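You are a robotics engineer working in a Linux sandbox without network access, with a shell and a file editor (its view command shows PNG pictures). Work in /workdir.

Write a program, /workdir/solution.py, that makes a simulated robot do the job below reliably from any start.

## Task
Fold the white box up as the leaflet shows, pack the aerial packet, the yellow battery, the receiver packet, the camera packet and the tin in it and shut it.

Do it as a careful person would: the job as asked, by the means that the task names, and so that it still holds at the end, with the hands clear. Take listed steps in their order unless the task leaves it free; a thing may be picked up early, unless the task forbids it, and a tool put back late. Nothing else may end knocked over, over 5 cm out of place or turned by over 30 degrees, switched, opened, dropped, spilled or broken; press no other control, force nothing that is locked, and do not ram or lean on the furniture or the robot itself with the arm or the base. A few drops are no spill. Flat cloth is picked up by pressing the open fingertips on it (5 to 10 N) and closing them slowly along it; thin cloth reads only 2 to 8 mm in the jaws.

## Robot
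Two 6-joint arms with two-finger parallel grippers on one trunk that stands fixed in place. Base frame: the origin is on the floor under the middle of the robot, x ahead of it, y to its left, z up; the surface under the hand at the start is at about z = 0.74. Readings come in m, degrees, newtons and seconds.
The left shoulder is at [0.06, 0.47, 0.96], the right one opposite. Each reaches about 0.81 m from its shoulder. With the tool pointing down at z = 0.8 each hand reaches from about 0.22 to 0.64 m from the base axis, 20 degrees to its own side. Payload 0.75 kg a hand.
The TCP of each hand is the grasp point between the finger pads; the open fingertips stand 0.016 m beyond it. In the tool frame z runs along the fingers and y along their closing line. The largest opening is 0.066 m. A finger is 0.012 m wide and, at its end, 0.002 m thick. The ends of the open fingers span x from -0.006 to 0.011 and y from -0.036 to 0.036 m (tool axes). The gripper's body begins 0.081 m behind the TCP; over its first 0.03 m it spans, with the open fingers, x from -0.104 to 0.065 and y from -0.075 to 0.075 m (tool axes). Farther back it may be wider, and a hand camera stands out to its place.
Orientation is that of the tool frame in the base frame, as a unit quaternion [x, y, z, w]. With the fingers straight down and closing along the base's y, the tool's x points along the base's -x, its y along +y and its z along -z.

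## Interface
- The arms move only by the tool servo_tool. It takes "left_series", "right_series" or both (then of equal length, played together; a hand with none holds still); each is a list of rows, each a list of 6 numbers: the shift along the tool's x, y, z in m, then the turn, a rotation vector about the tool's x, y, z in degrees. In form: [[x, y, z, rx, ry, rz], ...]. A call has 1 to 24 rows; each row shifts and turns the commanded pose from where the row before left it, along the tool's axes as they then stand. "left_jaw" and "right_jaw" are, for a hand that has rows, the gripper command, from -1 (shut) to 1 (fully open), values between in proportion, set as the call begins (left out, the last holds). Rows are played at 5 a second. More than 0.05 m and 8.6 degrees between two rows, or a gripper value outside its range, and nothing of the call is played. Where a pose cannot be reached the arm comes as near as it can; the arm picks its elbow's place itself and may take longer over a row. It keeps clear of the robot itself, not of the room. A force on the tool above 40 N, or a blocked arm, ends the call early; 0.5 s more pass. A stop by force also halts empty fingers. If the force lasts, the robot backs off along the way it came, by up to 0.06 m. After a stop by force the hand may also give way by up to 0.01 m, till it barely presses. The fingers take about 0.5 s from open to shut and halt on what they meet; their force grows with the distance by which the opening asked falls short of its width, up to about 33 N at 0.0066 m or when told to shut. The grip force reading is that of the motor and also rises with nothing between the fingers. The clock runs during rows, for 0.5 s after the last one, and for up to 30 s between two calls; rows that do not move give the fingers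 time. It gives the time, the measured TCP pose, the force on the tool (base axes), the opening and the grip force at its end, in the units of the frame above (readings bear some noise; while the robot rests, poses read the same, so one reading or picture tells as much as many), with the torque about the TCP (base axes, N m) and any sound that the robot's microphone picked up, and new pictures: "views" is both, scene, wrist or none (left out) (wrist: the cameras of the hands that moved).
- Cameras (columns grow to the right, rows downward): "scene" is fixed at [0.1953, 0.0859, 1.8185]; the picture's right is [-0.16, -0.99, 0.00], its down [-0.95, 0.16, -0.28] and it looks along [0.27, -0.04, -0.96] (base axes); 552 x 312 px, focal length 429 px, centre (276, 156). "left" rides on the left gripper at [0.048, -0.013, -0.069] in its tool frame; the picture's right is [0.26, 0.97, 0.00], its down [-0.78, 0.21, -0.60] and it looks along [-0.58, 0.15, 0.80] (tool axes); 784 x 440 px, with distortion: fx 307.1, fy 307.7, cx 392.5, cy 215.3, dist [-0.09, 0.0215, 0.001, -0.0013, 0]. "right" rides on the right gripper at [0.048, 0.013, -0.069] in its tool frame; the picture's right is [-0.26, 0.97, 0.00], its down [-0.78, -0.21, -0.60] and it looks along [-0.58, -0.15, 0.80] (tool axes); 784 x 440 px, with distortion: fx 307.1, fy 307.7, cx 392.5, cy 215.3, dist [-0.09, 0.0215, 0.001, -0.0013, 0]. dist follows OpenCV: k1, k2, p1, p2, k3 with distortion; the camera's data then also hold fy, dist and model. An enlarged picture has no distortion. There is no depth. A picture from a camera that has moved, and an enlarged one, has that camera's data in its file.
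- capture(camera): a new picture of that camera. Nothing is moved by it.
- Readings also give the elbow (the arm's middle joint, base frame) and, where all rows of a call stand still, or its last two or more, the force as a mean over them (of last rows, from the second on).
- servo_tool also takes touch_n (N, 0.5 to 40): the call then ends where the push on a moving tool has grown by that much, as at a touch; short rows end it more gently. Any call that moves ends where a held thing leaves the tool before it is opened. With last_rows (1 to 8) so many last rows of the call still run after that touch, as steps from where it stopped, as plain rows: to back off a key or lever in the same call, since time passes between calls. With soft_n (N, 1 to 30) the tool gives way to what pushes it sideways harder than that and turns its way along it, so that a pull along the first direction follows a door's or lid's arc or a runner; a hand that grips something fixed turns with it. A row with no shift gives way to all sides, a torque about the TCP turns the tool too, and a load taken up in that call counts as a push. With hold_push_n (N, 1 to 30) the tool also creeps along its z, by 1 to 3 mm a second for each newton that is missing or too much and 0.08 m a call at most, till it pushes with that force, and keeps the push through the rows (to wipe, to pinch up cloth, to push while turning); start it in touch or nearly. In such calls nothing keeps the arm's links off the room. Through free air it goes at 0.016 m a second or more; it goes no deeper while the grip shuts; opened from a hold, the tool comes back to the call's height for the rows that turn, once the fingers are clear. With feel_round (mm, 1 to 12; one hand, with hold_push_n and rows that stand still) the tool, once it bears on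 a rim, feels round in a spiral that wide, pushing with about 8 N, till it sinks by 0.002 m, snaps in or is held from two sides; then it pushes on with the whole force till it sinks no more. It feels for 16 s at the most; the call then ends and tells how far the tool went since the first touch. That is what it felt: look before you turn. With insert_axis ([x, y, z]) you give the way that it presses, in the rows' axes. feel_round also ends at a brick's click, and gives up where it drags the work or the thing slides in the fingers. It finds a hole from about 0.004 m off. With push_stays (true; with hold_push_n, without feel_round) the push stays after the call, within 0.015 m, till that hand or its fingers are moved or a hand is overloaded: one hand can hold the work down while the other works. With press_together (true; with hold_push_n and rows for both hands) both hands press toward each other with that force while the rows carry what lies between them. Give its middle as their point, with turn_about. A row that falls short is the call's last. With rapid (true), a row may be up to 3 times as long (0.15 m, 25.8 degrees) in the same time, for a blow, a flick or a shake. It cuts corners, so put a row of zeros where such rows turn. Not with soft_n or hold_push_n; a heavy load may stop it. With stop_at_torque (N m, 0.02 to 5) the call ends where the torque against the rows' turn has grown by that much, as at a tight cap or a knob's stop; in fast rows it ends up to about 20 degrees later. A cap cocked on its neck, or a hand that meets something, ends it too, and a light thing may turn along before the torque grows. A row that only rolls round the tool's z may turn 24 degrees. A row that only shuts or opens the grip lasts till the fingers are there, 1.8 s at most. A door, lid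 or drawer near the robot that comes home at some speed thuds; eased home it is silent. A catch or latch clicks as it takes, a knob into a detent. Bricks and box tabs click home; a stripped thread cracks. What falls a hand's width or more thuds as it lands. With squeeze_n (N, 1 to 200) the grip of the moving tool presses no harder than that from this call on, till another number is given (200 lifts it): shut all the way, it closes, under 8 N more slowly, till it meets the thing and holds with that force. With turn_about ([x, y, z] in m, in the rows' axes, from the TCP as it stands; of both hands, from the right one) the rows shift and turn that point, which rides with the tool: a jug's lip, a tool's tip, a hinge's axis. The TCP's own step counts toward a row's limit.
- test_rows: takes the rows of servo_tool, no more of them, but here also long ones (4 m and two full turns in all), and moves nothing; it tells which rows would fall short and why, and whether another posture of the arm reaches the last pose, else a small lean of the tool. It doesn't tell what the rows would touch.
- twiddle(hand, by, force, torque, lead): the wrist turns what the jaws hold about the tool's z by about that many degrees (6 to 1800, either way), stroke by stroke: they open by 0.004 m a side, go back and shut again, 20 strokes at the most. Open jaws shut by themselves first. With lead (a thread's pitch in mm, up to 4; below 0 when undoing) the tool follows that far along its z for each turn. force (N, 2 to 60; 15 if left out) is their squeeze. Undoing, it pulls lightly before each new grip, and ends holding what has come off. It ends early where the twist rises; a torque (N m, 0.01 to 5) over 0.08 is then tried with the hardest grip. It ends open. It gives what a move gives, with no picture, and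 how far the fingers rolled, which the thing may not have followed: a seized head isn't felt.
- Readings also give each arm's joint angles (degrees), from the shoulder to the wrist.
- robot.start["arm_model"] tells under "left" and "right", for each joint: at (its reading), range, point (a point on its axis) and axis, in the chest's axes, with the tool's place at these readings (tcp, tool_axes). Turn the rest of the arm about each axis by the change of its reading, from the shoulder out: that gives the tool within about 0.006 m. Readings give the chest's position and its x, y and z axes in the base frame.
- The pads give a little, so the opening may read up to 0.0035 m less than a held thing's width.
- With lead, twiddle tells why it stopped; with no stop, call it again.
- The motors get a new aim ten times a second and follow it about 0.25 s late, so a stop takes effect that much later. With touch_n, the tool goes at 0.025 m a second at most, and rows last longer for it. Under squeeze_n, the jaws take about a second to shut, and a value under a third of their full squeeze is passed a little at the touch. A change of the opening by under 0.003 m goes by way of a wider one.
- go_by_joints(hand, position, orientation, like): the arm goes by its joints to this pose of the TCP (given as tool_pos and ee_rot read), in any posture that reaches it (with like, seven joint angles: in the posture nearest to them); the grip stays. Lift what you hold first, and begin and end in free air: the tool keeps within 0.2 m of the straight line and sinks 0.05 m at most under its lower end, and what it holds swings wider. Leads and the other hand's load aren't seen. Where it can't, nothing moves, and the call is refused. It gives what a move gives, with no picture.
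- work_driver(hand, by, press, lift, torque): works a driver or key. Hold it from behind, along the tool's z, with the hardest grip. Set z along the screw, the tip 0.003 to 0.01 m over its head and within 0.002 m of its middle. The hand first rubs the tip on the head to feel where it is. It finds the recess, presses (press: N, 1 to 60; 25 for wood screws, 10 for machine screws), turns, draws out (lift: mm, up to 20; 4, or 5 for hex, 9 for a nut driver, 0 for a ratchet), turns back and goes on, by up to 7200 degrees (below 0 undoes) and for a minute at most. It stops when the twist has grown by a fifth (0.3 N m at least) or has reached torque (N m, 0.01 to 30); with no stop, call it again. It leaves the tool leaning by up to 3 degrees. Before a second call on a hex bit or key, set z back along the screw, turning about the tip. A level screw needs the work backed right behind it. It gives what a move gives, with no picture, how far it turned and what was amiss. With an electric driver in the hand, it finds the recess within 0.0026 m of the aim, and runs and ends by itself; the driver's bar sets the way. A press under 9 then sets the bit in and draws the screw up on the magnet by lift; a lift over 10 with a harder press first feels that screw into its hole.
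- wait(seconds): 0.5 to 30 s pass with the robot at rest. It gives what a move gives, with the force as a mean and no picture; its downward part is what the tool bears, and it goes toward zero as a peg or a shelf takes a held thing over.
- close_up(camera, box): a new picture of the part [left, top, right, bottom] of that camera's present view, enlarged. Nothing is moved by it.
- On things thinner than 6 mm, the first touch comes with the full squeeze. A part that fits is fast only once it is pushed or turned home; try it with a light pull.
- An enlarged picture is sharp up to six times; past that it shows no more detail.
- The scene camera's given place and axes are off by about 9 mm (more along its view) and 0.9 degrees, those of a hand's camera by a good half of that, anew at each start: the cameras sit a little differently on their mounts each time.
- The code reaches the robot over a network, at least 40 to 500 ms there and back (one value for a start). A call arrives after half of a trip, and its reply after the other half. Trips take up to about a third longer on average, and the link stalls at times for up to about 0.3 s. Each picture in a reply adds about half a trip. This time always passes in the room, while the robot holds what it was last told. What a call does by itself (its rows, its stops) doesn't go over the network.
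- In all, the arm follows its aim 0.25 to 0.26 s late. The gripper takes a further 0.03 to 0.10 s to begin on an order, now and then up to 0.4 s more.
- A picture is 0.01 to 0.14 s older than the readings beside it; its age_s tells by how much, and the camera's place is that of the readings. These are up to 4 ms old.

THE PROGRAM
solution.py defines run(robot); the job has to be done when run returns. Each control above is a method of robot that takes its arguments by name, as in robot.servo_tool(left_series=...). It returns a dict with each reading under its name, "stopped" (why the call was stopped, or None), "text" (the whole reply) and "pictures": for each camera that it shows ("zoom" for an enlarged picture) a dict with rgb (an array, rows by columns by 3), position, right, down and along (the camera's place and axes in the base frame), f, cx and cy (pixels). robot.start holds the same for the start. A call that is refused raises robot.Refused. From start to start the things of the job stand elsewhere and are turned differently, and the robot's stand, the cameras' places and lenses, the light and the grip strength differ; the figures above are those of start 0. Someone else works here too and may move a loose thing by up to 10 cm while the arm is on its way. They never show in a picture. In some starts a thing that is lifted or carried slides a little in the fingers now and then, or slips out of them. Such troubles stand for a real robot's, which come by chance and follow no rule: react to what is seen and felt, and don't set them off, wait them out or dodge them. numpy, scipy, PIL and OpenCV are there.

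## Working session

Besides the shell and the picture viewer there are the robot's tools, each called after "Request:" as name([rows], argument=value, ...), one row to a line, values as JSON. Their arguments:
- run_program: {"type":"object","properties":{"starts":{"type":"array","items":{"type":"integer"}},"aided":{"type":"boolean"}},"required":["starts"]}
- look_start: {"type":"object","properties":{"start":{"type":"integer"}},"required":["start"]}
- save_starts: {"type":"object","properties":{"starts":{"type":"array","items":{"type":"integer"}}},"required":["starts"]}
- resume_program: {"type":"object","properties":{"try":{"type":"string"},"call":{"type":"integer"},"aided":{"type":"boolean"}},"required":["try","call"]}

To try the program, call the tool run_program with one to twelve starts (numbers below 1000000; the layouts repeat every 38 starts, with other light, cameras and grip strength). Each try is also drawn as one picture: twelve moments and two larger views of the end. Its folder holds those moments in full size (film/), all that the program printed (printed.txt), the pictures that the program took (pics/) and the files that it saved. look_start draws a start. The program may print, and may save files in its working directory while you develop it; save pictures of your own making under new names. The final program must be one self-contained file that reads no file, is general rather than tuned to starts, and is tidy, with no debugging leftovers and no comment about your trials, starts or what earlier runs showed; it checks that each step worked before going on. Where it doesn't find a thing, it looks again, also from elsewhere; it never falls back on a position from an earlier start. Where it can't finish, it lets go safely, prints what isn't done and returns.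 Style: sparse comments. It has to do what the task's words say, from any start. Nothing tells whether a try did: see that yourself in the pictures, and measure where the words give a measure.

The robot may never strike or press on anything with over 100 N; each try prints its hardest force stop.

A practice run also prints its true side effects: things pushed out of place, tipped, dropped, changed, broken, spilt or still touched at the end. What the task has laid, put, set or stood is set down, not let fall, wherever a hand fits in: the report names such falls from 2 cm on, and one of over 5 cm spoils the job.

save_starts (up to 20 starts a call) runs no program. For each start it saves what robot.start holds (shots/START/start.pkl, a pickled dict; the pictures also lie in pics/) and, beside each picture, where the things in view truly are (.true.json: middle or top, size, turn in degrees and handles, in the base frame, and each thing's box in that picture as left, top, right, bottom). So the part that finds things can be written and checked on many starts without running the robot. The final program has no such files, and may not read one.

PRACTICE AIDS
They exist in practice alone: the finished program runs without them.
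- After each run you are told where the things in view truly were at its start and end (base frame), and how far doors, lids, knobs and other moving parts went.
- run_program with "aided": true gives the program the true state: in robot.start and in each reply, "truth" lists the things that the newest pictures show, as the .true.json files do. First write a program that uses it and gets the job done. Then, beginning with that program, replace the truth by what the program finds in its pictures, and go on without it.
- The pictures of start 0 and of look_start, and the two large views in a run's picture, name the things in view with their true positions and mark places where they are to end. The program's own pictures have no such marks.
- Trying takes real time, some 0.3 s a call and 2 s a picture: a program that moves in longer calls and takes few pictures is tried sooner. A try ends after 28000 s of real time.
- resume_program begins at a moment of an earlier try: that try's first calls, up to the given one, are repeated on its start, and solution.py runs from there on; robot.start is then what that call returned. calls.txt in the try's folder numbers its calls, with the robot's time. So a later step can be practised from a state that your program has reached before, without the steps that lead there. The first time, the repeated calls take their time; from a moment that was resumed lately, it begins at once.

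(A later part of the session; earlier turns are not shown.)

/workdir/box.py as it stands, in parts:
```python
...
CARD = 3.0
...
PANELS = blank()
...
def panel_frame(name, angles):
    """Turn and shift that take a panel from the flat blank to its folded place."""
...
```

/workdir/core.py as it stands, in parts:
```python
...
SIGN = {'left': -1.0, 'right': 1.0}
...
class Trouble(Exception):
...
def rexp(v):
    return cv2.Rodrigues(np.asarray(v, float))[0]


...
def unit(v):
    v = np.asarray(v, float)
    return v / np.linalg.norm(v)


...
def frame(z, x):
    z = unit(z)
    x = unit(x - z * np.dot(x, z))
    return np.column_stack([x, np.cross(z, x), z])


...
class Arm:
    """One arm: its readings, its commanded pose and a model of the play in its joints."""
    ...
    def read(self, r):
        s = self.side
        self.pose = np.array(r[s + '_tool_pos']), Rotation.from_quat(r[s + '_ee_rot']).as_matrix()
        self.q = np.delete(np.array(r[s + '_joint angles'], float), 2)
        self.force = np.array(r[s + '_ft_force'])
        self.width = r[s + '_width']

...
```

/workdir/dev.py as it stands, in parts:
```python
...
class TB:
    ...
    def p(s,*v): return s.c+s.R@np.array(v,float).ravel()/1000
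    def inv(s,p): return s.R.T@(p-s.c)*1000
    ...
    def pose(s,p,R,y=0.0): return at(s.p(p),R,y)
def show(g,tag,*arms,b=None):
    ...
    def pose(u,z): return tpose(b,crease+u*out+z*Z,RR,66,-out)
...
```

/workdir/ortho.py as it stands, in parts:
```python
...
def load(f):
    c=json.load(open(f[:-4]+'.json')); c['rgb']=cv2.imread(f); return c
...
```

Request:
run_program(starts=[9], aided=true)

```text
start 9: the program ran to its end; ended at 148 s after 87 calls; force stops 0; side effects: none; picture: runs/026_start9/film.png
truly, at the start (base frame, m): white box middle [0.406, -0.065, 0.741], turned -5.0 degrees; aerial packet middle [0.555, 0.364, 0.751], turned 133.0 degrees; white box inside top [0.407, -0.064, 0.743], turned -5.0 degrees; yellow battery middle [0.314, -0.41, 0.75], turned 108.0 degrees; receiver packet middle [0.301, 0.372, 0.75], turned -95.0 degrees; camera packet middle [0.367, 0.508, 0.751], turned -70.0 degrees; tin middle [0.48, -0.374, 0.751], turned -159.0 degrees; white box lid flap middle [0.432, 0.236, 0.741], turned to 0.0 degrees (shut 90.0, open 0.0); white box lid middle [0.424, 0.14, 0.741], turned to 0.0 degrees (shut 90.0, open 0.0); white box left lid wing middle [0.309, 0.153, 0.741], turned to 0.0 degrees (shut 90.0, open 0.0); white box right lid wing middle [0.539, 0.134, 0.741], turned to 0.0 degrees (shut 90.0, open 0.0); white box left front ear middle [0.272, -0.162, 0.741], turned to -0.0 degrees (shut 90.0, open 0.0); white box back wall middle [0.415, 0.04, 0.741], turned to -0.0 degrees (shut 90.0, open 0.0); white box front wall middle [0.397, -0.171, 0.741], turned to -0.0 degrees (shut 90.0, open 0.0); white box wall top middle [0.395, -0.198, 0.741], turned to -0.0 degrees (shut 90.0, open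 0.0); white box left side middle [0.281, -0.055, 0.741], turned to 0.0 degrees (shut 90.0, open 0.0)
truly, at the end (base frame, m): white box middle [0.405, -0.064, 0.741], turned -5.0 degrees; aerial packet middle [0.555, 0.364, 0.751], turned 133.0 degrees; white box inside top [0.406, -0.062, 0.743], turned -5.0 degrees; yellow battery middle [0.314, -0.41, 0.75], turned 108.0 degrees; receiver packet middle [0.301, 0.372, 0.75], turned -95.0 degrees; camera packet middle [0.367, 0.508, 0.751], turned -70.0 degrees; tin middle [0.48, -0.374, 0.751], turned -159.0 degrees; white box inner wall middle [0.392, -0.223, 0.742], turned to -0.0 degrees (shut 90.0, open 0.0); white box lid flap middle [0.431, 0.237, 0.741], turned to 0.0 degrees (shut 90.0, open 0.0); white box wall top middle [0.394, -0.196, 0.742], turned to -0.0 degrees (shut 90.0, open 0.0); white box front wall middle [0.396, -0.169, 0.742], turned to 0.1 degrees (shut 90.0, open 0.0); white box left lid wing middle [0.308, 0.155, 0.742], turned to -0.0 degrees (shut 90.0, open 0.0); white box lid middle [0.423, 0.142, 0.742], turned to -0.1 degrees (shut 90.0, open 0.0); white box left front ear middle [0.271, -0.16, 0.742], turned to 0.0 degrees (shut 90.0, open 0.0); white box right front ear middle [0.521, -0.181, 0.742], turned to 0.0 degrees (shut 90.0, open 0.0); white box right lid wing middle [0.538, 0.135, 0.742], turned to -0.0 degrees (shut 90.0, open 0.0)
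truly, parts that move: white box lid flap turns from 90 (shut) to 0 (open) degrees: 0 at the start, 0 to 0 on the way, 0 at the end; white box lid turns from 90 (shut) to 0 (open) degrees: 0 at the start, -0.2 to 0 on the way, -0.1 at the end; white box left lid wing turns from 90 (shut) to 0 (open) degrees: 0 at the start, 0 to 0 on the way, -0 at the end; white box right lid wing turns from 90 (shut) to 0 (open) degrees: 0 at the start, 0 to 0 on the way, -0 at the end; white box left front ear turns from 90 (shut) to 0 (open) degrees: -0 at the start, -0 to -0 on the way, 0 at the end; white box back wall turns from 90 (shut) to 0 (open) degrees: -0 at the start, -0 to 0.2 on the way, 0.1 at the end; white box front wall turns from 90 (shut) to 0 (open) degrees: -0 at the start, -0 to 0.2 on the way, 0.1 at the end; white box wall top turns from 90 (shut) to 0 (open) degrees: -0 at the start, -0 to -0 on the way, -0 at the end
contact z0=3.9 [41 5] F [-16 -11 10] [406, -65, 741] -5 0  
lift [19 25] F [-1 0 -2] [406, -64, 741] -4 0  
lifted [18 27] F [-0 1 -2] [406, -64, 741] -4 0  
again [41 5] F [-13 -4 8] [406, -64, 741] -4 0  
th15 [24 16] F [0 0 -1] [407, -63, 741] -4 0  
th30 [19 26] F [0 -0 -2] [407, -63, 741] -4 0  
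th45 [15 36] F [-1 -1 -2] [407, -63, 741] -4 0  
th60 [7 41] F [-2 -2 2] [407, -63, 741] -4 0  
th90 [-15 42] F [-3 -3 2] [407, -63, 741] -4 0  
th115 [-30 38] F [-4 -3 2] [407, -63, 741] -4 0  
th142 [-40 27] F [-3 -2 2] [407, -63, 741] -4 0  
held [-42 27] F [-1 -2 2] [407, -63, 741] -4 0  
free [14 89] F [-1 -1 -3] [407, -63, 741] -4 0  
contact z0=6.4 [49 6] F [8 -1 4] [405, -63, 741] -5 0 F_side=1 
lift [21 20] F [6 4 -4] [405, -63, 741] -5 0  
lifted [21 20] F [5 3 -2] [405, -63, 741] -5 0  
again [-52 9] F [7 3 0] [405, -63, 741] -5 0  
th15 [26 12] F [7 5 -3] [405, -63, 741] -5 0  
th30 [21 21] F [8 5 -3] [405, -63, 741] -5 0  
th45 [19 31] F [7 5 -3] [405, -63, 741] -5 0  
th60 [12 37] F [6 5 -2] [405, -63, 741] -5 0  
th90 [-8 39] F [6 3 -1] [405, -63, 741] -5 0  
th115 [-26 34] F [7 4 -2] [405, -63, 741] -5 0  
th142 [-38 24] F [5 3 -3] [405, -63, 741] -5 0  
held [-39 26] F [3 2 -2] [405, -63, 741] -5 0  
free [19 90] F [-1 -0 -3] [405, -63, 741] -5 0
```

```bash
cd /workdir
python3 - <<'E'
import pickle,cv2,numpy as np
ims=[]
for n in (0,9,27,5):
    s=pickle.load(open(f'shots/{n}/start.pkl','rb'))
    for h in ('left','right'):
        c=s['pictures'][h]; ims.append(cv2.resize(c['rgb'][...,::-1],None,fx=.75,fy=.75,interpolation=cv2.INTER_AREA))
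        if n==0: print({k:v for k,v in c.items() if k!='rgb'})
cv2.imwrite('v/a.png',np.vstack([np.hstack(ims[i:i+2]) for i in range(0,8,2)]))
E
ls runs/*/pics | head -60
```

```text
{'position': array([0.4138, 0.2701, 1.0463]), 'right': array([-0.257 ,  0.9664,  0.0092]), 'down': array([0.7812, 0.2021, 0.5908]), 'along': array([ 0.569 ,  0.1589, -0.8069]), 'f': 307.1, 'cx': 392.5, 'cy': 215.3, 'fy': 307.7, 'dist': array([-0.09  ,  0.0215,  0.001 , -0.0013,  0.    ]), 'model': 'radial', 'age_s': 0.104}
{'position': array([ 0.2954, -0.0782,  1.0788]), 'right': array([ 0.254 ,  0.9671, -0.0114]), 'down': array([ 0.7795, -0.1977,  0.5944]), 'along': array([ 0.5727, -0.1598, -0.8041]), 'f': 307.1, 'cx': 392.5, 'cy': 215.3, 'fy': 307.7, 'dist': array([-0.09  ,  0.0215,  0.001 , -0.0013,  0.    ]), 'model': 'radial', 'age_s': 0.129}
runs/003_start0/pics:
000_left.json
000_left.png
000_right.json
000_right.png
000_scene.json
000_scene.png
001_left.json
001_left.png
001_right.json
001_right.png
001_scene.json
001_scene.png
002_zoom.json
002_zoom.png
003_zoom.json
003_zoom.png
004_zoom.json
004_zoom.png
005_zoom.json
005_zoom.png

runs/004_start0/pics:
000_left.json
000_left.png
000_right.json
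000_right.png
000_scene.json
000_scene.png
002_zoom.json
002_zoom.png
003_zoom.json
003_zoom.png
004_zoom.json
004_zoom.png
005_zoom.json
005_zoom.png
006_zoom.json
006_zoom.png
007_zoom.json
007_zoom.png
009_zoom.json
009_zoom.png
010_zoom.json
010_zoom.png
011_zoom.json
011_zoom.png
012_zoom.json
012_zoom.png
013_zoom.json
013_zoom.png
014_zoom.json
014_zoom.png
015_zoom.json
015_zoom.png
016_zoom.json
016_zoom.png
017_zoom.json
017_zoom.png
018_zoom.json
```

View /workdir/v/a.png

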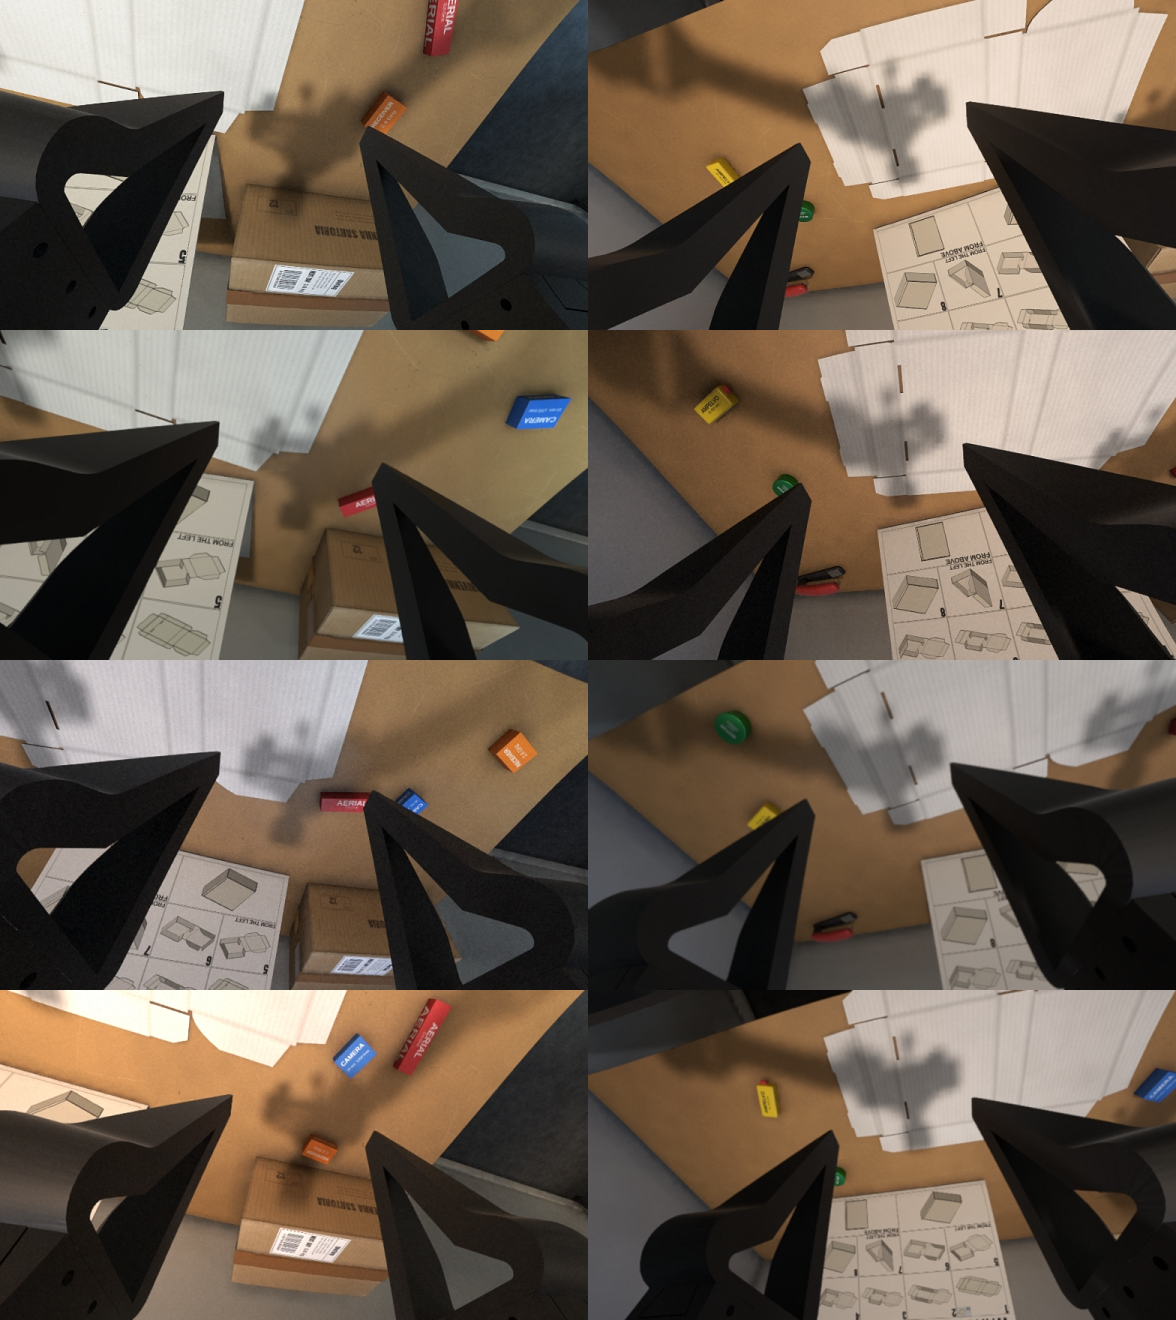

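```bash
cd /workdir && python3 - <<'E'
import pickle,cv2,numpy as np
from box import *
def pix(c,d):
    z=np.maximum(d[...,2],1e-3); x=d[...,0]/z; y=d[...,1]/z
    k1,k2,p1,p2,k3=c['dist']; r=np.minimum(x*x+y*y,4); g=1+k1*r+k2*r*r
    x,y=x*g+2*p1*x*y+p2*(r+2*x*x),y*g+p1*(r+2*y*y)+2*p2*x*y
    return np.stack([c['cx']-.5+c['f']*x,c['cy']-.5+c['fy']*y],-1)
ims=[]
for n,h in ((9,'right'),(5,'left'),(0,'right')):
    s=pickle.load(open(f'shots/{n}/start.pkl','rb')); c=s['pictures'][h]; a=Arm(h,s)
    Rc=np.array([c['right'],c['down'],c['along']]).T
    print(a.pose[1].T@(c['position']-a.pose[0]),(a.pose[1].T@Rc).round(3).tolist(),c['f'],c['rgb'].shape,c['dist'])
    im=(255*(c['rgb'][...,::-1]/255.)**.5).astype(np.uint8)[100:300,200:600]; im=cv2.resize(im,None,fx=3,fy=3,interpolation=cv2.INTER_CUBIC)
    for y in (-.033,.033):
        for x in (-.006,0,.006,.011):
            u=pix(c,(a.pose[0]+a.pose[1]@[x,y,.016]-c['position'])@Rc); cv2.circle(im,(int((u[0]-200+.5)*3),int((u[1]-100+.5)*3)),3,(0,255,0),-1)
    ims.append(im[60:480])
cv2.imwrite('v/a.png',np.vstack(ims))
fs=set()
for n in range(38):
    s=pickle.load(open(f'shots/{n}/start.pkl','rb'))
    for h in SIGN:
        c=s['pictures'][h]; a=Arm(h,s); fs.add((h,tuple((a.pose[1].T@(c['position']-a.pose[0])).round(3)),c['rgb'].shape))
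print(len(fs),sorted(fs)[:50:3])
E
```

```text
[ 0.04742572  0.01154506 -0.06851688] [[-0.258, -0.775, -0.577], [0.966, -0.207, -0.155], [0.001, -0.597, 0.802]] 307.1 (440, 784, 3) [-0.09    0.0215  0.001  -0.0013  0.    ]
[ 0.04752987 -0.01258507 -0.06891138] [[0.256, -0.775, -0.577], [0.967, 0.205, 0.153], [-0.0, -0.597, 0.802]] 307.1 (440, 784, 3) [-0.09    0.0215  0.001  -0.0013  0.    ]
[ 0.04692465  0.01330351 -0.06886272] [[-0.256, -0.774, -0.579], [0.967, -0.205, -0.153], [-0.0, -0.599, 0.801]] 307.1 (440, 784, 3) [-0.09    0.0215  0.001  -0.0013  0.    ]
18 [('left', (np.float64(0.047), np.float64(-0.013), np.float64(-0.069)), (440, 784, 3)), ('left', (np.float64(0.048), np.float64(-0.012), np.float64(-0.069)), (440, 784, 3)), ('right', (np.float64(0.046), np.float64(0.014), np.float64(-0.069)), (440, 784, 3)), ('right', (np.float64(0.047), np.float64(0.014), np.float64(-0.069)), (440, 784, 3)), ('right', (np.float64(0.048), np.float64(0.012), np.float64(-0.069)), (440, 784, 3)), ('right', (np.float64(0.049), np.float64(0.013), np.float64(-0.069)), (440, 784, 3))]
```

View /workdir/v/a.png

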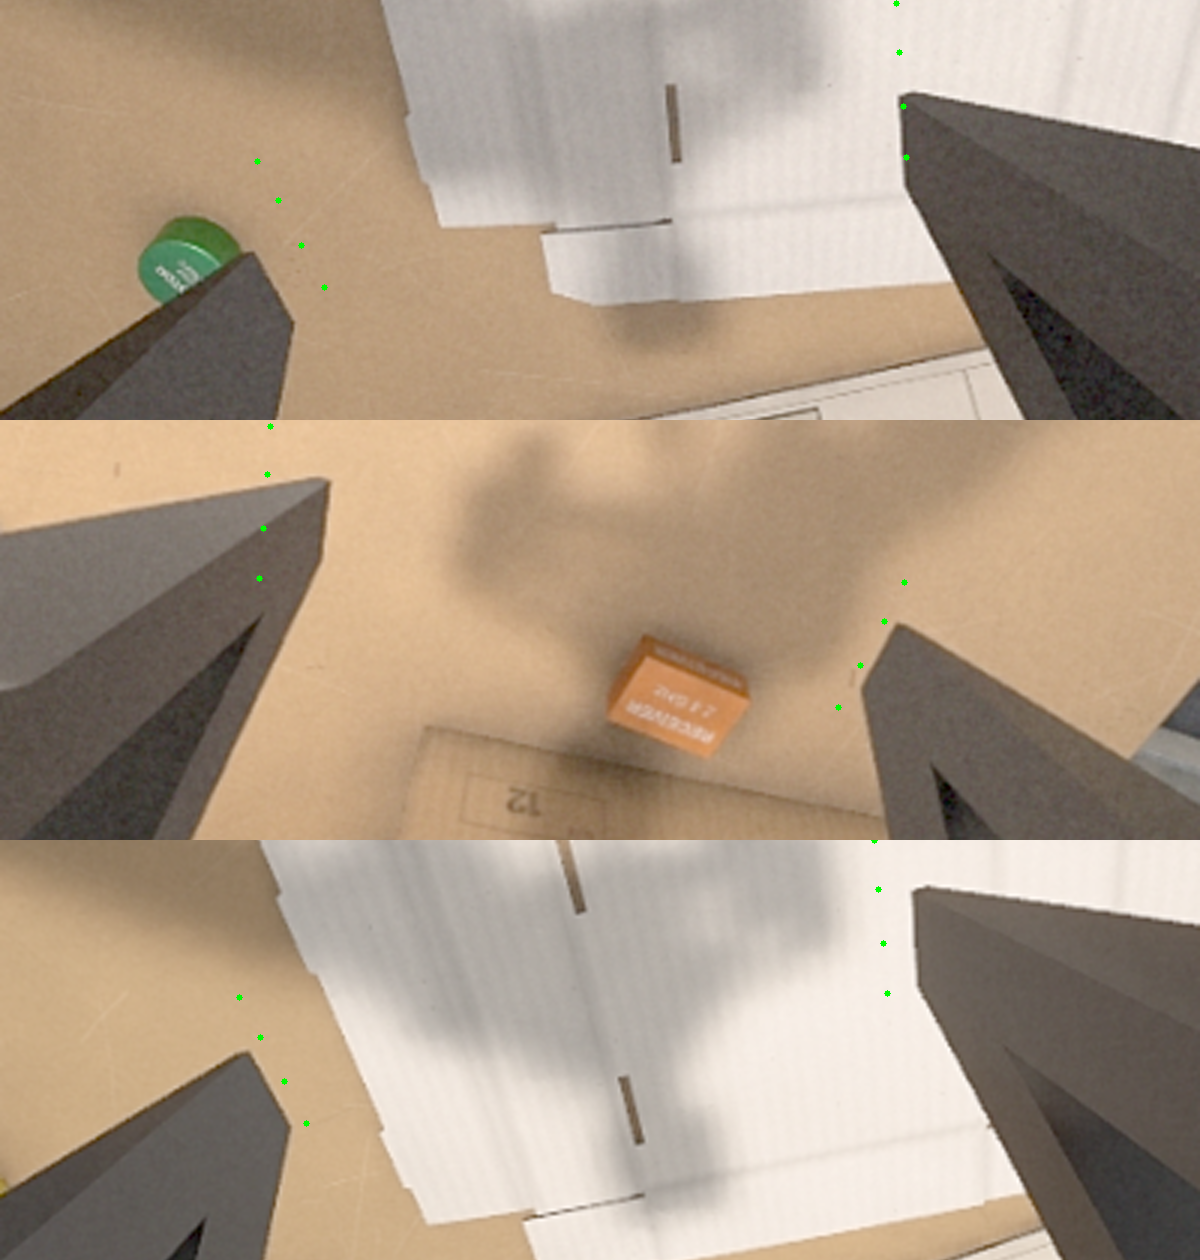

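```bash
cd /workdir && cat > /tmp/t2.py <<'E'
import sys; sys.path.insert(0,'/workdir')
import pickle,cv2,numpy as np
from box import *
from scipy.optimize import least_squares
np.set_printoptions(precision=2,suppress=True,linewidth=170)
def pix(c,d):
    z=np.maximum(d[...,2],1e-3); x=d[...,0]/z; y=d[...,1]/z
    k1,k2,p1,p2,k3=c['dist']; r=np.minimum(x*x+y*y,4); g=1+k1*r+k2*r*r
    x,y=x*g+2*p1*x*y+p2*(r+2*x*x),y*g+p1*(r+2*y*y)+2*p2*x*y
    return np.stack([c['cx']-.5+c['f']*x,c['cy']-.5+c['fy']*y],-1)
D=[];M={'left':[],'right':[]}
for n in range(38):
    s=pickle.load(open(f'/workdir/shots/{n}/start.pkl','rb'))
    for h in SIGN:
        c=s['pictures'][h]; a=Arm(h,s); Rc=np.array([c['right'],c['down'],c['along']]).T
        M[h].append(np.r_[a.pose[1].T@(c['position']-a.pose[0])*1000,(a.pose[1].T@Rc).ravel()]); D.append((n,h,c,a.width))
for h in M: print(h,np.mean(M[h],0).round(4).tolist(),np.std(M[h],0)[:5]); M[h]=np.mean(M[h],0)
print({(d[2]['f'],d[2]['cx'],d[3]) for d in D})
MP={h:M[h][:3] for h in M}; MR={h:Rotation.from_matrix(M[h][3:].reshape(3,3)).as_matrix() for h in M}
c=D[1][2]
def back(u,v,y):
    r=least_squares(lambda p:pix(c,(np.array([p[0],y,p[1]])-MP['right'])@MR['right'])-[u,v],[0,10]); return np.array([r.x[0],y,r.x[1]])
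q=lambda u,v:(200+u/3-.5,100+(v-780)/3-.5)
print(back(*q(247,1051),-33),back(*q(291,1128),-33),back(*q(0,1193),-40),back(*q(264,1260),-33))
print(back(*q(913,891),33),back(*q(918,985),33),back(*q(927,886),34.5),back(*q(1200,923),43),back(*q(1072,1260),33))
pickle.dump((D,MP,MR),open('/tmp/D.pkl','wb'))
E
python3 /tmp/t2.py
```

```text
left [47.7828, -12.7208, -68.8228, 0.256, -0.7759, -0.5766, 0.9667, 0.2052, 0.1531, -0.0005, -0.5966, 0.8025] [0.28 0.22 0.61 0.   0.  ]
right [47.7639, 12.6469, -68.7281, -0.2563, -0.7756, -0.5768, 0.9666, -0.2054, -0.1533, 0.0005, -0.5968, 0.8024] [1.03 0.9  0.19 0.   0.  ]
{(307.1, 392.5, 0.0659), (307.1, 392.5, 0.066), (307.1, 392.5, 0.0661)}
[  8.39 -33.    11.07] [ -2.04 -33.    11.34] [ 16.69 -40.   -18.53] [ -5.55 -33.    -5.49]
[10.79 33.    6.49] [ 1.21 33.    6.67] [10.51 34.5   7.42] [ 17.4   43.   -19.44] [ -0.69  33.   -27.28]
```

```bash
cd /workdir && cat > /tmp/t3.py <<'E'
import sys; sys.path.insert(0,'/workdir')
import pickle,cv2,numpy as np
from box import *
from scipy.optimize import least_squares
np.set_printoptions(precision=2,suppress=True,linewidth=170)
def pix(c,d):
    z=np.maximum(d[...,2],1e-3); x=d[...,0]/z; y=d[...,1]/z
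    k1,k2,p1,p2,k3=c['dist']; r=np.minimum(x*x+y*y,4); g=1+k1*r+k2*r*r
    x,y=x*g+2*p1*x*y+p2*(r+2*x*x),y*g+p1*(r+2*y*y)+2*p2*x*y
    return np.stack([c['cx']-.5+c['f']*x,c['cy']-.5+c['fy']*y],-1)
D,MP,MR=pickle.load(open('/tmp/D.pkl','rb'))
def segs(m):
    ze,x1,x2,sl,ty,sx,sy,ty2,sx2,sy2=m; S=[]
    for s,t,a,b in ((-1,ty,sx,sy),(1,ty2,sx2,sy2)):
        A=np.array([x1,s*33,ze]); B=np.array([x2,s*33,ze]); T=np.array([x1,s*(33+t),ze])
        S+=[(A+.15*(B-A),B+.15*(A-B),6),(B+np.array([sl,0,-1])*2,B+np.array([sl,0,-1])*24,8),(T+np.array([a,s*b,-1])*2,T+np.array([a,s*b,-1])*24,8)]
    P=np.vstack([np.linspace(a,b,n) for a,b,n in S]); T=np.vstack([np.tile(unit(b-a),(n,1)) for a,b,n in S])
    C=np.vstack([np.tile([3,np.sign(a[1])*35,ze-10],(n,1)) for a,b,n in S])
    return P,T,C
def proj(d,x,P):
    n,h,c,w=d; return pix(c,(P*[1,SIGN[h],1]-MP[h]-x[:3])@(rexp(np.radians(x[3:]))@MR[h]))
def normals(d,x,P,T,C):
    uv=proj(d,x,P); t=proj(d,x,P+T*.1)-uv; t/=np.linalg.norm(t,axis=1)[:,None]; n=np.c_[t[:,1],-t[:,0]]
    return uv,n*np.sign(((uv-proj(d,x,C))*n).sum(1))[:,None]
m=np.array([13,8,-2,-.12,1,.28,.23,1.5,.26,.3]); Xs=np.zeros((len(D),6))
IM=[cv2.GaussianBlur(d[2]['rgb'].astype(np.float32).mean(2),(0,0),.7) for d in D]
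def edges(i,x,m,rng):
    P,T,C=segs(m); uv,n=normals(D[i],x,P,T,C); s=np.arange(-rng-2,rng+3); q=(uv[:,None]+s[None,:,None]*n[:,None]).astype(np.float32)
    v=cv2.remap(IM[i],q[...,0],q[...,1],cv2.INTER_LINEAR); lv=np.log(v+12); sc=lv[:,4:]-lv[:,:-4]; k=sc.argmax(1); j=np.arange(len(k))
    gr=v[:,3:-1]-v[:,1:-3]; k=np.clip(k,2,gr.shape[1]-3); k=k+np.stack([gr[j,k-1],gr[j,k],gr[j,k+1]],1).argmax(1)-1
    a,b,c=gr[j,k-1],gr[j,k],gr[j,k+1]; d=s[2:-2][k]+np.clip(.5*(a-c)/np.minimum(a-2*b+c,-1e-6),-1,1)
    return uv+d[:,None]*n,n,sc.max(1)>.35
PR=np.array([3,3,3,.3,.3,.3])
for outer in range(4):
    E=[]
    for i,d in enumerate(D):
        P=segs(m)[0]; x=Xs[i]
        for rng in ((35,25,15,8,4) if outer<2 else (5,3)):
            tg,n,ok=edges(i,x,m,rng)
            x=least_squares(lambda x:np.r_[((proj(d,x,P)-tg)*n).sum(1)*ok/max(.5,rng/6),x/PR],x,loss='soft_l1').x
        Xs[i]=x; E.append((tg,n,ok))
    def res(v):
        P=segs(v[:10])[0]; Xx=v[10:].reshape(-1,6)
        return np.concatenate([np.r_[((proj(d,x,P)-e[0])*e[1]).sum(1)*e[2]/.5,x/PR] for d,x,e in zip(D,Xx,E)])
    from scipy.sparse import lil_matrix
    k=len(P)+6; sp=lil_matrix((k*len(D),10+6*len(D))); sp[:,:10]=1
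    for i in range(len(D)): sp[i*k:(i+1)*k,10+6*i:16+6*i]=1
    r=least_squares(res,np.r_[m,Xs.ravel()],jac_sparsity=sp,loss='soft_l1',max_nfev=25,x_scale='jac'); m=r.x[:10]; Xs=r.x[10:].reshape(-1,6)
    rr=r.fun.reshape(len(D),k)[:,:-6]*.5
    print(m,'mean',Xs.mean(0),'sd',Xs.std(0),'rms',np.median(abs(rr)),np.sort(np.sqrt((rr**2).mean(1)))[-4:])
print(Xs[::2].mean(0),Xs[1::2].mean(0),abs(Xs).max(0)); print(np.median(rr,0))
pickle.dump((m,Xs),open('/tmp/m.pkl','wb'))
E
time python3 /tmp/t3.py
```

```text
[17.87  8.72 -1.84 -0.17 -0.48  0.23  0.38 -0.86  0.22  0.37] mean [-0.   -0.28  0.36  0.09 -0.01  0.06] sd [4.13 2.73 6.32 1.2  0.2  0.31] rms 0.09284046573800703 [0.78 0.97 1.6  1.65]
[17.83  8.74 -1.93 -0.17 -0.85  0.22  0.4  -1.32  0.22  0.38] mean [-0.06 -0.28  0.37  0.1  -0.02  0.04] sd [4.1  2.72 6.46 1.25 0.26 0.3 ] rms 0.10629450108493364 [0.88 0.89 1.35 1.52]
[17.82  8.75 -1.93 -0.17 -0.91  0.22  0.4  -1.05  0.22  0.37] mean [-0.05 -0.29  0.38  0.1  -0.02  0.03] sd [4.1  2.72 6.49 1.25 0.27 0.3 ] rms 0.08787902477622281 [0.5  0.78 0.8  1.02]
[17.8   8.68 -1.93 -0.17 -0.65  0.23  0.39 -1.03  0.22  0.36] mean [-0.05 -0.29  0.35  0.1  -0.02  0.04] sd [4.08 2.74 6.5  1.25 0.29 0.29] rms 0.10063500639909462 [0.54 0.73 0.77 1.  ]
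[-0.99  1.47  0.41  1.27 -0.03  0.1 ] [ 0.89 -2.05  0.3  -1.08 -0.01 -0.03] [ 9.23  7.68 28.51  2.55  1.75  1.01]
[-0.02 -0.02  0.   -0.01 -0.   -0.    0.21  0.12  0.1   0.08  0.   -0.04 -0.12 -0.18  0.2  -0.1  -0.07 -0.05 -0.01  0.01  0.02  0.07  0.09  0.06  0.02 -0.02 -0.04 -0.08
 -0.44 -0.32 -0.19 -0.07  0.02  0.13  0.31  0.46  0.88 -0.16 -0.15 -0.09 -0.03 -0.    0.04  0.09]
real	0m15.444s
user	0m15.366s
sys	0m0.236s
```

```bash
cd /workdir && python3 - <<'E'
s=open('/tmp/t3.py').read()
s=s.replace("""    ze,x1,x2,sl,ty,sx,sy,ty2,sx2,sy2=m; S=[]
    for s,t,a,b in ((-1,ty,sx,sy),(1,ty2,sx2,sy2)):
        A=np.array([x1,s*33,ze]); B=np.array([x2,s*33,ze]); T=np.array([x1,s*(33+t),ze])
        S+=[(A+.15*(B-A),B+.15*(A-B),6),(B+np.array([sl,0,-1])*2,B+np.array([sl,0,-1])*24,8),(T+np.array([a,s*b,-1])*2,T+np.array([a,s*b,-1])*24,8)]""",
"""    S=[]
    for s,(ze,x1,x2,sl,t,a,b,dz,ly) in ((-1,m[:9]),(1,m[9:])):
        A=np.array([x1,s*33,ze+dz]); B=np.array([x2,s*33,ze-dz]); T=np.array([x1,s*(33+t),ze+dz]); l=np.array([sl,s*ly,-1])
        S+=[(A+.15*(B-A),B+.15*(A-B),6),(B+l*2,B+l*22,8),(T+np.array([a,s*b,-1])*4,T+np.array([a,s*b,-1])*22,8)]""")
s=s.replace("m=np.array([13,8,-2,-.12,1,.28,.23,1.5,.26,.3])","m=np.array([17,8.7,-2,-.17,0,.22,.39,0,0]*2)")
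s=s.replace("v[:10]","v[:18]").replace("v[10:]","v[18:]").replace("10+6*len","18+6*len").replace("sp[:,:10]","sp[:,:18]").replace("10+6*i:16+6*i","18+6*i:24+6*i").replace("r.x[:10]","r.x[:18]").replace("r.x[10:]","r.x[18:]")
s=s.replace("PR=np.array([3,3,3,.3,.3,.3])","PR=np.array([4,3,4,.15,.15,.15])").replace("max_nfev=25","max_nfev=60")
s+="\nprint(np.sort(Xs[:,2]).round(0)); print([(D[i][:2],Xs[i].round(1),ok[2].sum()) for i,ok in enumerate(E) if abs(Xs[i,2])>11 or np.sqrt((rr[i]**2).mean())>.5])"
open('/tmp/t3.py','w').write(s)
E
time python3 /tmp/t3.py
```

```text
[17.23  8.17 -1.85 -0.34  1.26  0.2   0.46  0.02  0.09 17.51  8.29 -1.9  -0.33  1.38  0.2   0.45 -0.25  0.08] mean [-0.08 -0.46  0.05  0.01  0.   -0.  ] sd [4.56 2.69 5.69 0.1  0.06 0.26] rms 0.07034056738193356 [0.68 0.76 0.93 1.59]
[17.54  8.05 -1.91 -0.37  1.47  0.2   0.46  0.02  0.1  17.48  8.28 -1.81 -0.36  1.62  0.2   0.45 -0.22  0.1 ] mean [-0.11 -0.46  0.12  0.01  0.   -0.  ] sd [4.54 2.7  5.74 0.09 0.06 0.27] rms 0.06418892953220345 [0.7  0.82 0.94 1.37]
[17.49  8.03 -1.9  -0.37  1.59  0.2   0.45  0.02  0.11 17.6   8.24 -1.9  -0.37  1.55  0.19  0.46 -0.22  0.1 ] mean [-0.13 -0.46  0.13  0.01  0.   -0.  ] sd [4.55 2.7  5.75 0.09 0.06 0.27] rms 0.062247742931525456 [0.4  0.41 0.48 0.77]
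[17.49  8.02 -1.9  -0.37  1.59  0.2   0.45  0.03  0.11 17.61  8.24 -1.9  -0.37  1.53  0.19  0.46 -0.22  0.1 ] mean [-0.13 -0.46  0.13  0.01  0.   -0.  ] sd [4.55 2.7  5.75 0.09 0.06 0.27] rms 0.061450184777579284 [0.42 0.46 0.48 0.76]
[-1.12 -0.7   0.41  0.01  0.    0.02] [ 0.86 -0.22 -0.15  0.01 -0.   -0.03] [11.63  8.38 12.63  0.28  0.19  0.92]
[ 0.    0.    0.    0.    0.    0.    0.    0.    0.01  0.   -0.    0.    0.    0.01 -0.01 -0.    0.01  0.01 -0.01  0.01  0.   -0.    0.    0.   -0.   -0.02 -0.   -0.
  0.01 -0.01 -0.01 -0.   -0.01 -0.01 -0.02 -0.    0.    0.01 -0.   -0.01  0.02 -0.    0.01  0.02]
[-13.  -9.  -9.  -9.  -8.  -8.  -8.  -8.  -7.  -6.  -6.  -6.  -6.  -6.  -5.  -5.  -5.  -5.  -5.  -5.  -4.  -4.  -4.  -4.  -4.  -4.  -3.  -3.  -3.  -3.  -2.  -2.  -2.
  -2.  -2.  -1.  -1.  -0.  -0.   1.   1.   1.   1.   2.   2.   2.   2.   3.   3.   3.   4.   4.   4.   5.   5.   5.   5.   5.   5.   5.   5.   6.   6.   6.   7.   7.
   7.   7.   8.   8.   8.   9.  10.  10.  11.  12.]
[((10, 'right'), array([-4.3, -2.4,  8.4, -0.1,  0. ,  0.2]), np.int64(41)), ((11, 'left'), array([  2.8,   1.4, -12.6,  -0. ,   0. ,  -0. ]), np.int64(42)), ((15, 'left'), array([-8.7,  0.6, 11.7, -0. , -0. ,  0. ]), np.int64(22)), ((17, 'left'), array([-3.7, -0.3, 11.2,  0.1,  0. , -0. ]), np.int64(43))]
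real	0m33.994s
user	0m33.936s
sys	0m0.228s
```

```bash
cd /workdir
cat > eye.py <<'E'
from box import *

# ---------------------------------------------------------------- seeing

class View:
    """A picture and its lens."""

    def __init__(self, picture):
        self.rgb = picture['rgb']
        self.soft = cv2.GaussianBlur(self.rgb.astype(np.float32), (0, 0), 0.7)
        self.focal = np.array([picture['f'], picture.get('fy', picture['f'])])
        self.centre = np.array([picture['cx'], picture['cy']]) - 0.5
        self.dist = np.array(picture.get('dist', np.zeros(5)), float)
        axes = np.array([picture['right'], picture['down'], picture['along']], float).T
        self.pose = np.array(picture['position'], float), Rotation.from_matrix(axes).as_matrix()

    def project(self, points, pose):
        d = (points - pose[0]) @ pose[1]
        x, y = np.moveaxis(d[..., :2] / np.maximum(d[..., 2:], 1e-3), -1, 0)
        k1, k2, p1, p2, _ = self.dist
        r = np.minimum(x * x + y * y, 4)
        g = 1 + k1 * r + k2 * r * r
        bent = np.stack([x * g + 2 * p1 * x * y + p2 * (r + 2 * x * x), y * g + p1 * (r + 2 * y * y) + 2 * p2 * x * y], -1)
        return self.centre + self.focal * bent

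    def rays(self, pixels, pose):
        K = np.array([[self.focal[0], 0, self.centre[0]], [0, self.focal[1], self.centre[1]], [0, 0, 1]])
        flat = cv2.undistortPoints(np.asarray(pixels, float).reshape(-1, 1, 2), K, self.dist)[:, 0]
        return np.c_[flat, np.ones(len(flat))] @ pose[1].T

    def inside(self, pixels, margin=4):
        return ((pixels > margin) & (pixels < np.array(self.rgb.shape[1::-1]) - 1 - margin)).all(-1)

    def across(self, points, along, out, pose):
        """Pixels of edge points, the unit normals there, and how a point's shift moves it along its normal."""
        uv = self.project(points, pose)
        slopes = np.stack([self.project(points + 0.05 * e, pose) - uv for e in np.eye(3)], -1) / 0.05
        t = np.einsum('nij,nj->ni', slopes, along)
        n = np.c_[t[:, 1], -t[:, 0]] / (np.linalg.norm(t, axis=1)[:, None] + 1e-9)
        n *= np.sign(np.einsum('ni,nij,nj->n', n, slopes, out))[:, None]
        return uv, n, np.einsum('ni,nij->nj', n, slopes)

    def profiles(self, uv, n, reach):
        at = (uv[:, None] + np.arange(-reach, reach + 1)[None, :, None] * n[:, None]).astype(np.float32)
        return cv2.remap(self.soft, at[..., 0], at[..., 1], cv2.INTER_LINEAR, borderMode=cv2.BORDER_REPLICATE)


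def peak(score, slope):
    """Per row: the best column, refined on the slope and counted from the middle, and its score."""
    i = np.arange(len(score))
    k = np.clip(score.argmax(1), 2, score.shape[1] - 3)
    k = k - 1 + np.stack([slope[i, k + d] for d in (-1, 0, 1)], 1).argmax(1)
    a, b, c = (slope[i, k + d] for d in (-1, 0, 1))
    return k - score.shape[1] // 2 + np.clip(0.5 * (a - c) / np.minimum(a - 2 * b + c, -1e-6), -1, 1), score.max(1)


def solve(J, miss, weight, prior, offset):
    """One step of weighted least squares with a prior; also the spread that is left."""
    H = J.T @ (J * weight[:, None]) + np.diag(prior ** -2.0)
    return np.linalg.solve(H, J.T @ (weight * miss) - offset / prior ** 2), np.sqrt(np.diag(np.linalg.inv(H)))


def find_mount(view, side, width):
    """The hand camera's pose in the tool frame (mm), from the outline of the fingers; None if they do not show."""
    s = SIGN[side]
    given = np.array([47.8, 12.7 * s, -68.8]), frame([-0.5767, -0.1532 * s, 0.8025], np.array([-0.2562 * s, 0.9666, 0]))
    points, along, out = [], [], []
    for y in (-1, 1):
        for start, way, length, normal in (((-0.4, 0, 17.5), (1, 0, 0), 7, Z), ((-2.6, 0.2, 15.5), (-0.37, 0.1, -1), 20, -X),
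                                           ((8.9, 3.4, 13.5), (0.2, 0.455, -1), 18, X)):
            way = np.array(way) * [1, y, 1]
            points += [np.multiply(start, [1, y, 1]) + [0, y * width * 500, 0] + t * way for t in np.linspace(0, length, 8)]
            along += [way] * 8
            out += [normal] * 8
    points, along, out = np.array(points), np.array(along), np.array(out)
    best = (36, None)
    for guess in ((0, 0, 0), (6, 0, 0), (-6, 0, 0), (0, 0, 8), (0, 0, -8)):
        x = np.r_[guess, 0.0, 0, 0]
        for reach in (35, 25, 15, 10, 6, 4, 4):
            pose = given[0] + x[:3], rexp(x[3:]) @ given[1]
            uv, n, g = view.across(points, along, out, pose)
            grey = view.profiles(uv, n, reach + 2).mean(2)
            miss, score = peak(np.log((grey[:, 4:] + 12) / (grey[:, :-4] + 12)), grey[:, 3:-1] - grey[:, 1:-3])
            J, loose = np.c_[-g, np.cross(g, points - pose[0])], max(0.4, reach / 4 - 1)
            x += solve(J, miss, (score > 0.3) / (loose ** 2 + miss ** 2), np.array([5, 4, 6, 0.003, 0.003, 0.005]), x)[0]
        hits = ((score > 0.3) & (abs(miss) < 0.8)).sum()
        best = max(best, (hits, (given[0] + x[:3], rexp(x[3:]) @ given[1])), key=lambda c: c[0])
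    return best[1]


def cut_edges():
    """Points along the blank's cut edges: panel number, place, direction and outward normal."""
    shapes = {name: np.array(panel[3], np.float32) for name, panel in PANELS.items()}
    rows = []
    for i, (name, shape) in enumerate(shapes.items()):
        joined = [shapes[k] for k in PANELS if PANELS[k][0] == name or PANELS[name][0] == k]
        for a, b in zip(shape.astype(float), np.roll(shape, -1, 0).astype(float)):
            length = np.linalg.norm(b - a)
            t = (b - a) / length
            n = np.array([t[1], -t[0]])
            n *= -cv2.pointPolygonTest(shape, tuple((a + b) / 2 + 0.5 * n), False)
            count = int(length / 5)
            for k in range(count if length > 8 else 0):
                p = a + t * (2 + (length - 4) * (k + 0.5) / count)
                if all(cv2.pointPolygonTest(other, tuple(p + 0.5 * n), True) < -0.7 for other in joined):
                    rows.append([i, *p, 0, *t, 0, *n, 0])
    rows = np.array(rows)
    return rows[:, 0].astype(int), rows[:, 1:4], rows[:, 4:7], rows[:, 7:]


NAMES = list(PANELS)
EDGES = cut_edges()


def carried(name):
    """The panels that turn with this one."""
    return [name] + [k for child in NAMES if PANELS[child][0] == name for k in carried(child)]


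def outline_masks():
    masks = np.zeros((len(NAMES), 540, 320), np.uint8)
    for mask, name in zip(masks, NAMES):
        cv2.fillPoly(mask, [np.round(np.array(PANELS[name][3]) + [160, 200]).astype(np.int32)], 1)
    return masks


MASKS = outline_masks()


def hidden(points, eye, frames, owner=None):
    """Which points lie behind a panel, seen from the eye."""
    covered = np.zeros(len(points), bool)
    for i, (R, p) in enumerate(frames):
        a, b = (eye - p) @ R, (points - p) @ R
        for face in (0.2, CARD - 0.2):
            t = (face - a[2]) / (b[:, 2] - a[2] + 1e-9)
            hit = np.clip(np.round(a[:2] + t[:, None] * (b[:, :2] - a[:2]) + [160, 200]), 0, [319, 539]).astype(int)
            covered |= (t > 0) & (t < 0.995) & (MASKS[i, hit[:, 1], hit[:, 0]] > 0) & (owner != i)
    return covered


class Fit:
    """The camera's pose in the box frame and the creases' angles, from the edges between white card and brown."""

    def __init__(self, view, pose, angles, doubt, shift=12.0, turn=4.0, reaches=(40, 40, 28, 20, 13, 8, 5, 4, 4)):
        self.view, self.pose, self.angles = view, pose, dict(angles)
        free = list(doubt)
        prior = np.r_[[shift] * 3, [math.radians(turn)] * 3, np.radians([doubt[k] for k in free])]
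        members = [np.isin(EDGES[0], [NAMES.index(m) for m in carried(k)]) for k in free]
        total = np.zeros(len(prior))
        for reach in reaches:
            points, g, miss, found = self.measure(reach)
            J = [-g, np.cross(g, points - self.pose[0])]
            for name, member in zip(free, members):
                R, p = self.frames[NAMES.index(name)]
                axis, pivot = R @ np.cross(PANELS[name][2], Z), R @ [*PANELS[name][1], CARD / 2] + p
                J.append(((np.cross(axis, points - pivot) * g).sum(1) * member[self.shown])[:, None])
            J, loose, step = np.hstack(J), max(0.7, reach / 5), np.zeros(len(prior))
            for _ in range(4):
                step, spread = solve(J, miss, 0.3 * found / (loose ** 2 + (miss - J @ step) ** 2), prior, total)
            total += step
            self.pose = self.pose[0] + step[:3], rexp(step[3:6]) @ self.pose[1]
            for name, turned in zip(free, np.degrees(step[6:])):
                self.angles[name] += turned
        _, _, miss, found = self.measure(4)
        self.hits = found & (abs(miss) < 1.5)
        self.spread = dict(zip(free, np.degrees(spread[6:])), place=spread[:3].max())

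    def measure(self, reach):
        self.frames = [panel_frame(name, self.angles) for name in NAMES]
        owner, flat, along, out = EDGES
        R, p = (np.array([f[k] for f in self.frames])[owner] for k in (0, 1))
        points = np.einsum('nij,nj->ni', R, flat) + p
        facing = ((self.pose[0] - points) * R[:, :, 2]).sum(1) - CARD / 2
        points += CARD * (facing > 0)[:, None] * R[:, :, 2]
        sight = points - self.pose[0]
        depth, far = sight @ self.pose[1][:, 2], np.linalg.norm(sight, axis=1)
        self.shown = (depth > 0.45 * far) & (abs(facing) > 0.12 * far) & self.view.inside(self.view.project(points, self.pose))
        self.shown &= ~hidden(points, self.pose[0], self.frames, owner)
        if not self.shown.any():
            raise Trouble('the box is not in view')
        points, R = points[self.shown], R[self.shown]
        self.pixels, n, g = self.view.across(points, *(np.einsum('nij,nj->ni', R, v[self.shown]) for v in (along, out)), self.pose)
        v = self.view.profiles(self.pixels, n, reach + 3) + 6
        blue, brown = v[..., 2], np.log(v[..., 0] / v[..., 2])
        outer = np.maximum(brown[:, 6:], brown[:, 5:-1])
        slope = (blue[:, 2:-4] - blue[:, 4:-2]) / (blue[:, :-6] + blue[:, 6:])
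        edge = (outer - brown[:, :-6] > 0.2) & (blue[:, :-6] > 45) & (blue[:, :-6] > 1.25 * blue[:, 5:-1]) & (v[:, 5:-1, 0] > 40)
        near = np.exp(-0.5 * (np.arange(-reach, reach + 1) / reach) ** 2)
        miss, score = peak(np.where(edge, np.minimum(slope, 0.25), 0) * near, slope)
        return points, g, miss, score > 0.05
E
cat > /tmp/t4.py <<'E'
import sys,time; sys.path.insert(0,'/workdir')
import pickle,json
from eye import *
np.set_printoptions(precision=1,suppress=True,linewidth=170)
m,Xs=pickle.load(open('/tmp/m.pkl','rb')); i=0; t=time.time(); bad=[]; d=[]
for n in range(38):
    s=pickle.load(open(f'/workdir/shots/{n}/start.pkl','rb'))
    for h in ('left','right'):
        mt=find_mount(View(s['pictures'][h]),h,0.066)
        if mt is None: bad.append((n,h))
        else: d.append(mt[0]-[47.8,12.7*SIGN[h],-68.8]-Xs[i,:3])
        i+=1
print(bad,np.abs(d).max(0),np.mean(d,0),np.std(d,0),time.time()-t,len(EDGES[0]))
E
python3 /tmp/t4.py
```

```text
[(10, 'right'), (15, 'left'), (33, 'left')] [0.1 0.3 0.2] [ 0.  -0.   0.1] [0.  0.1 0.1] 2.2656240463256836 389
```

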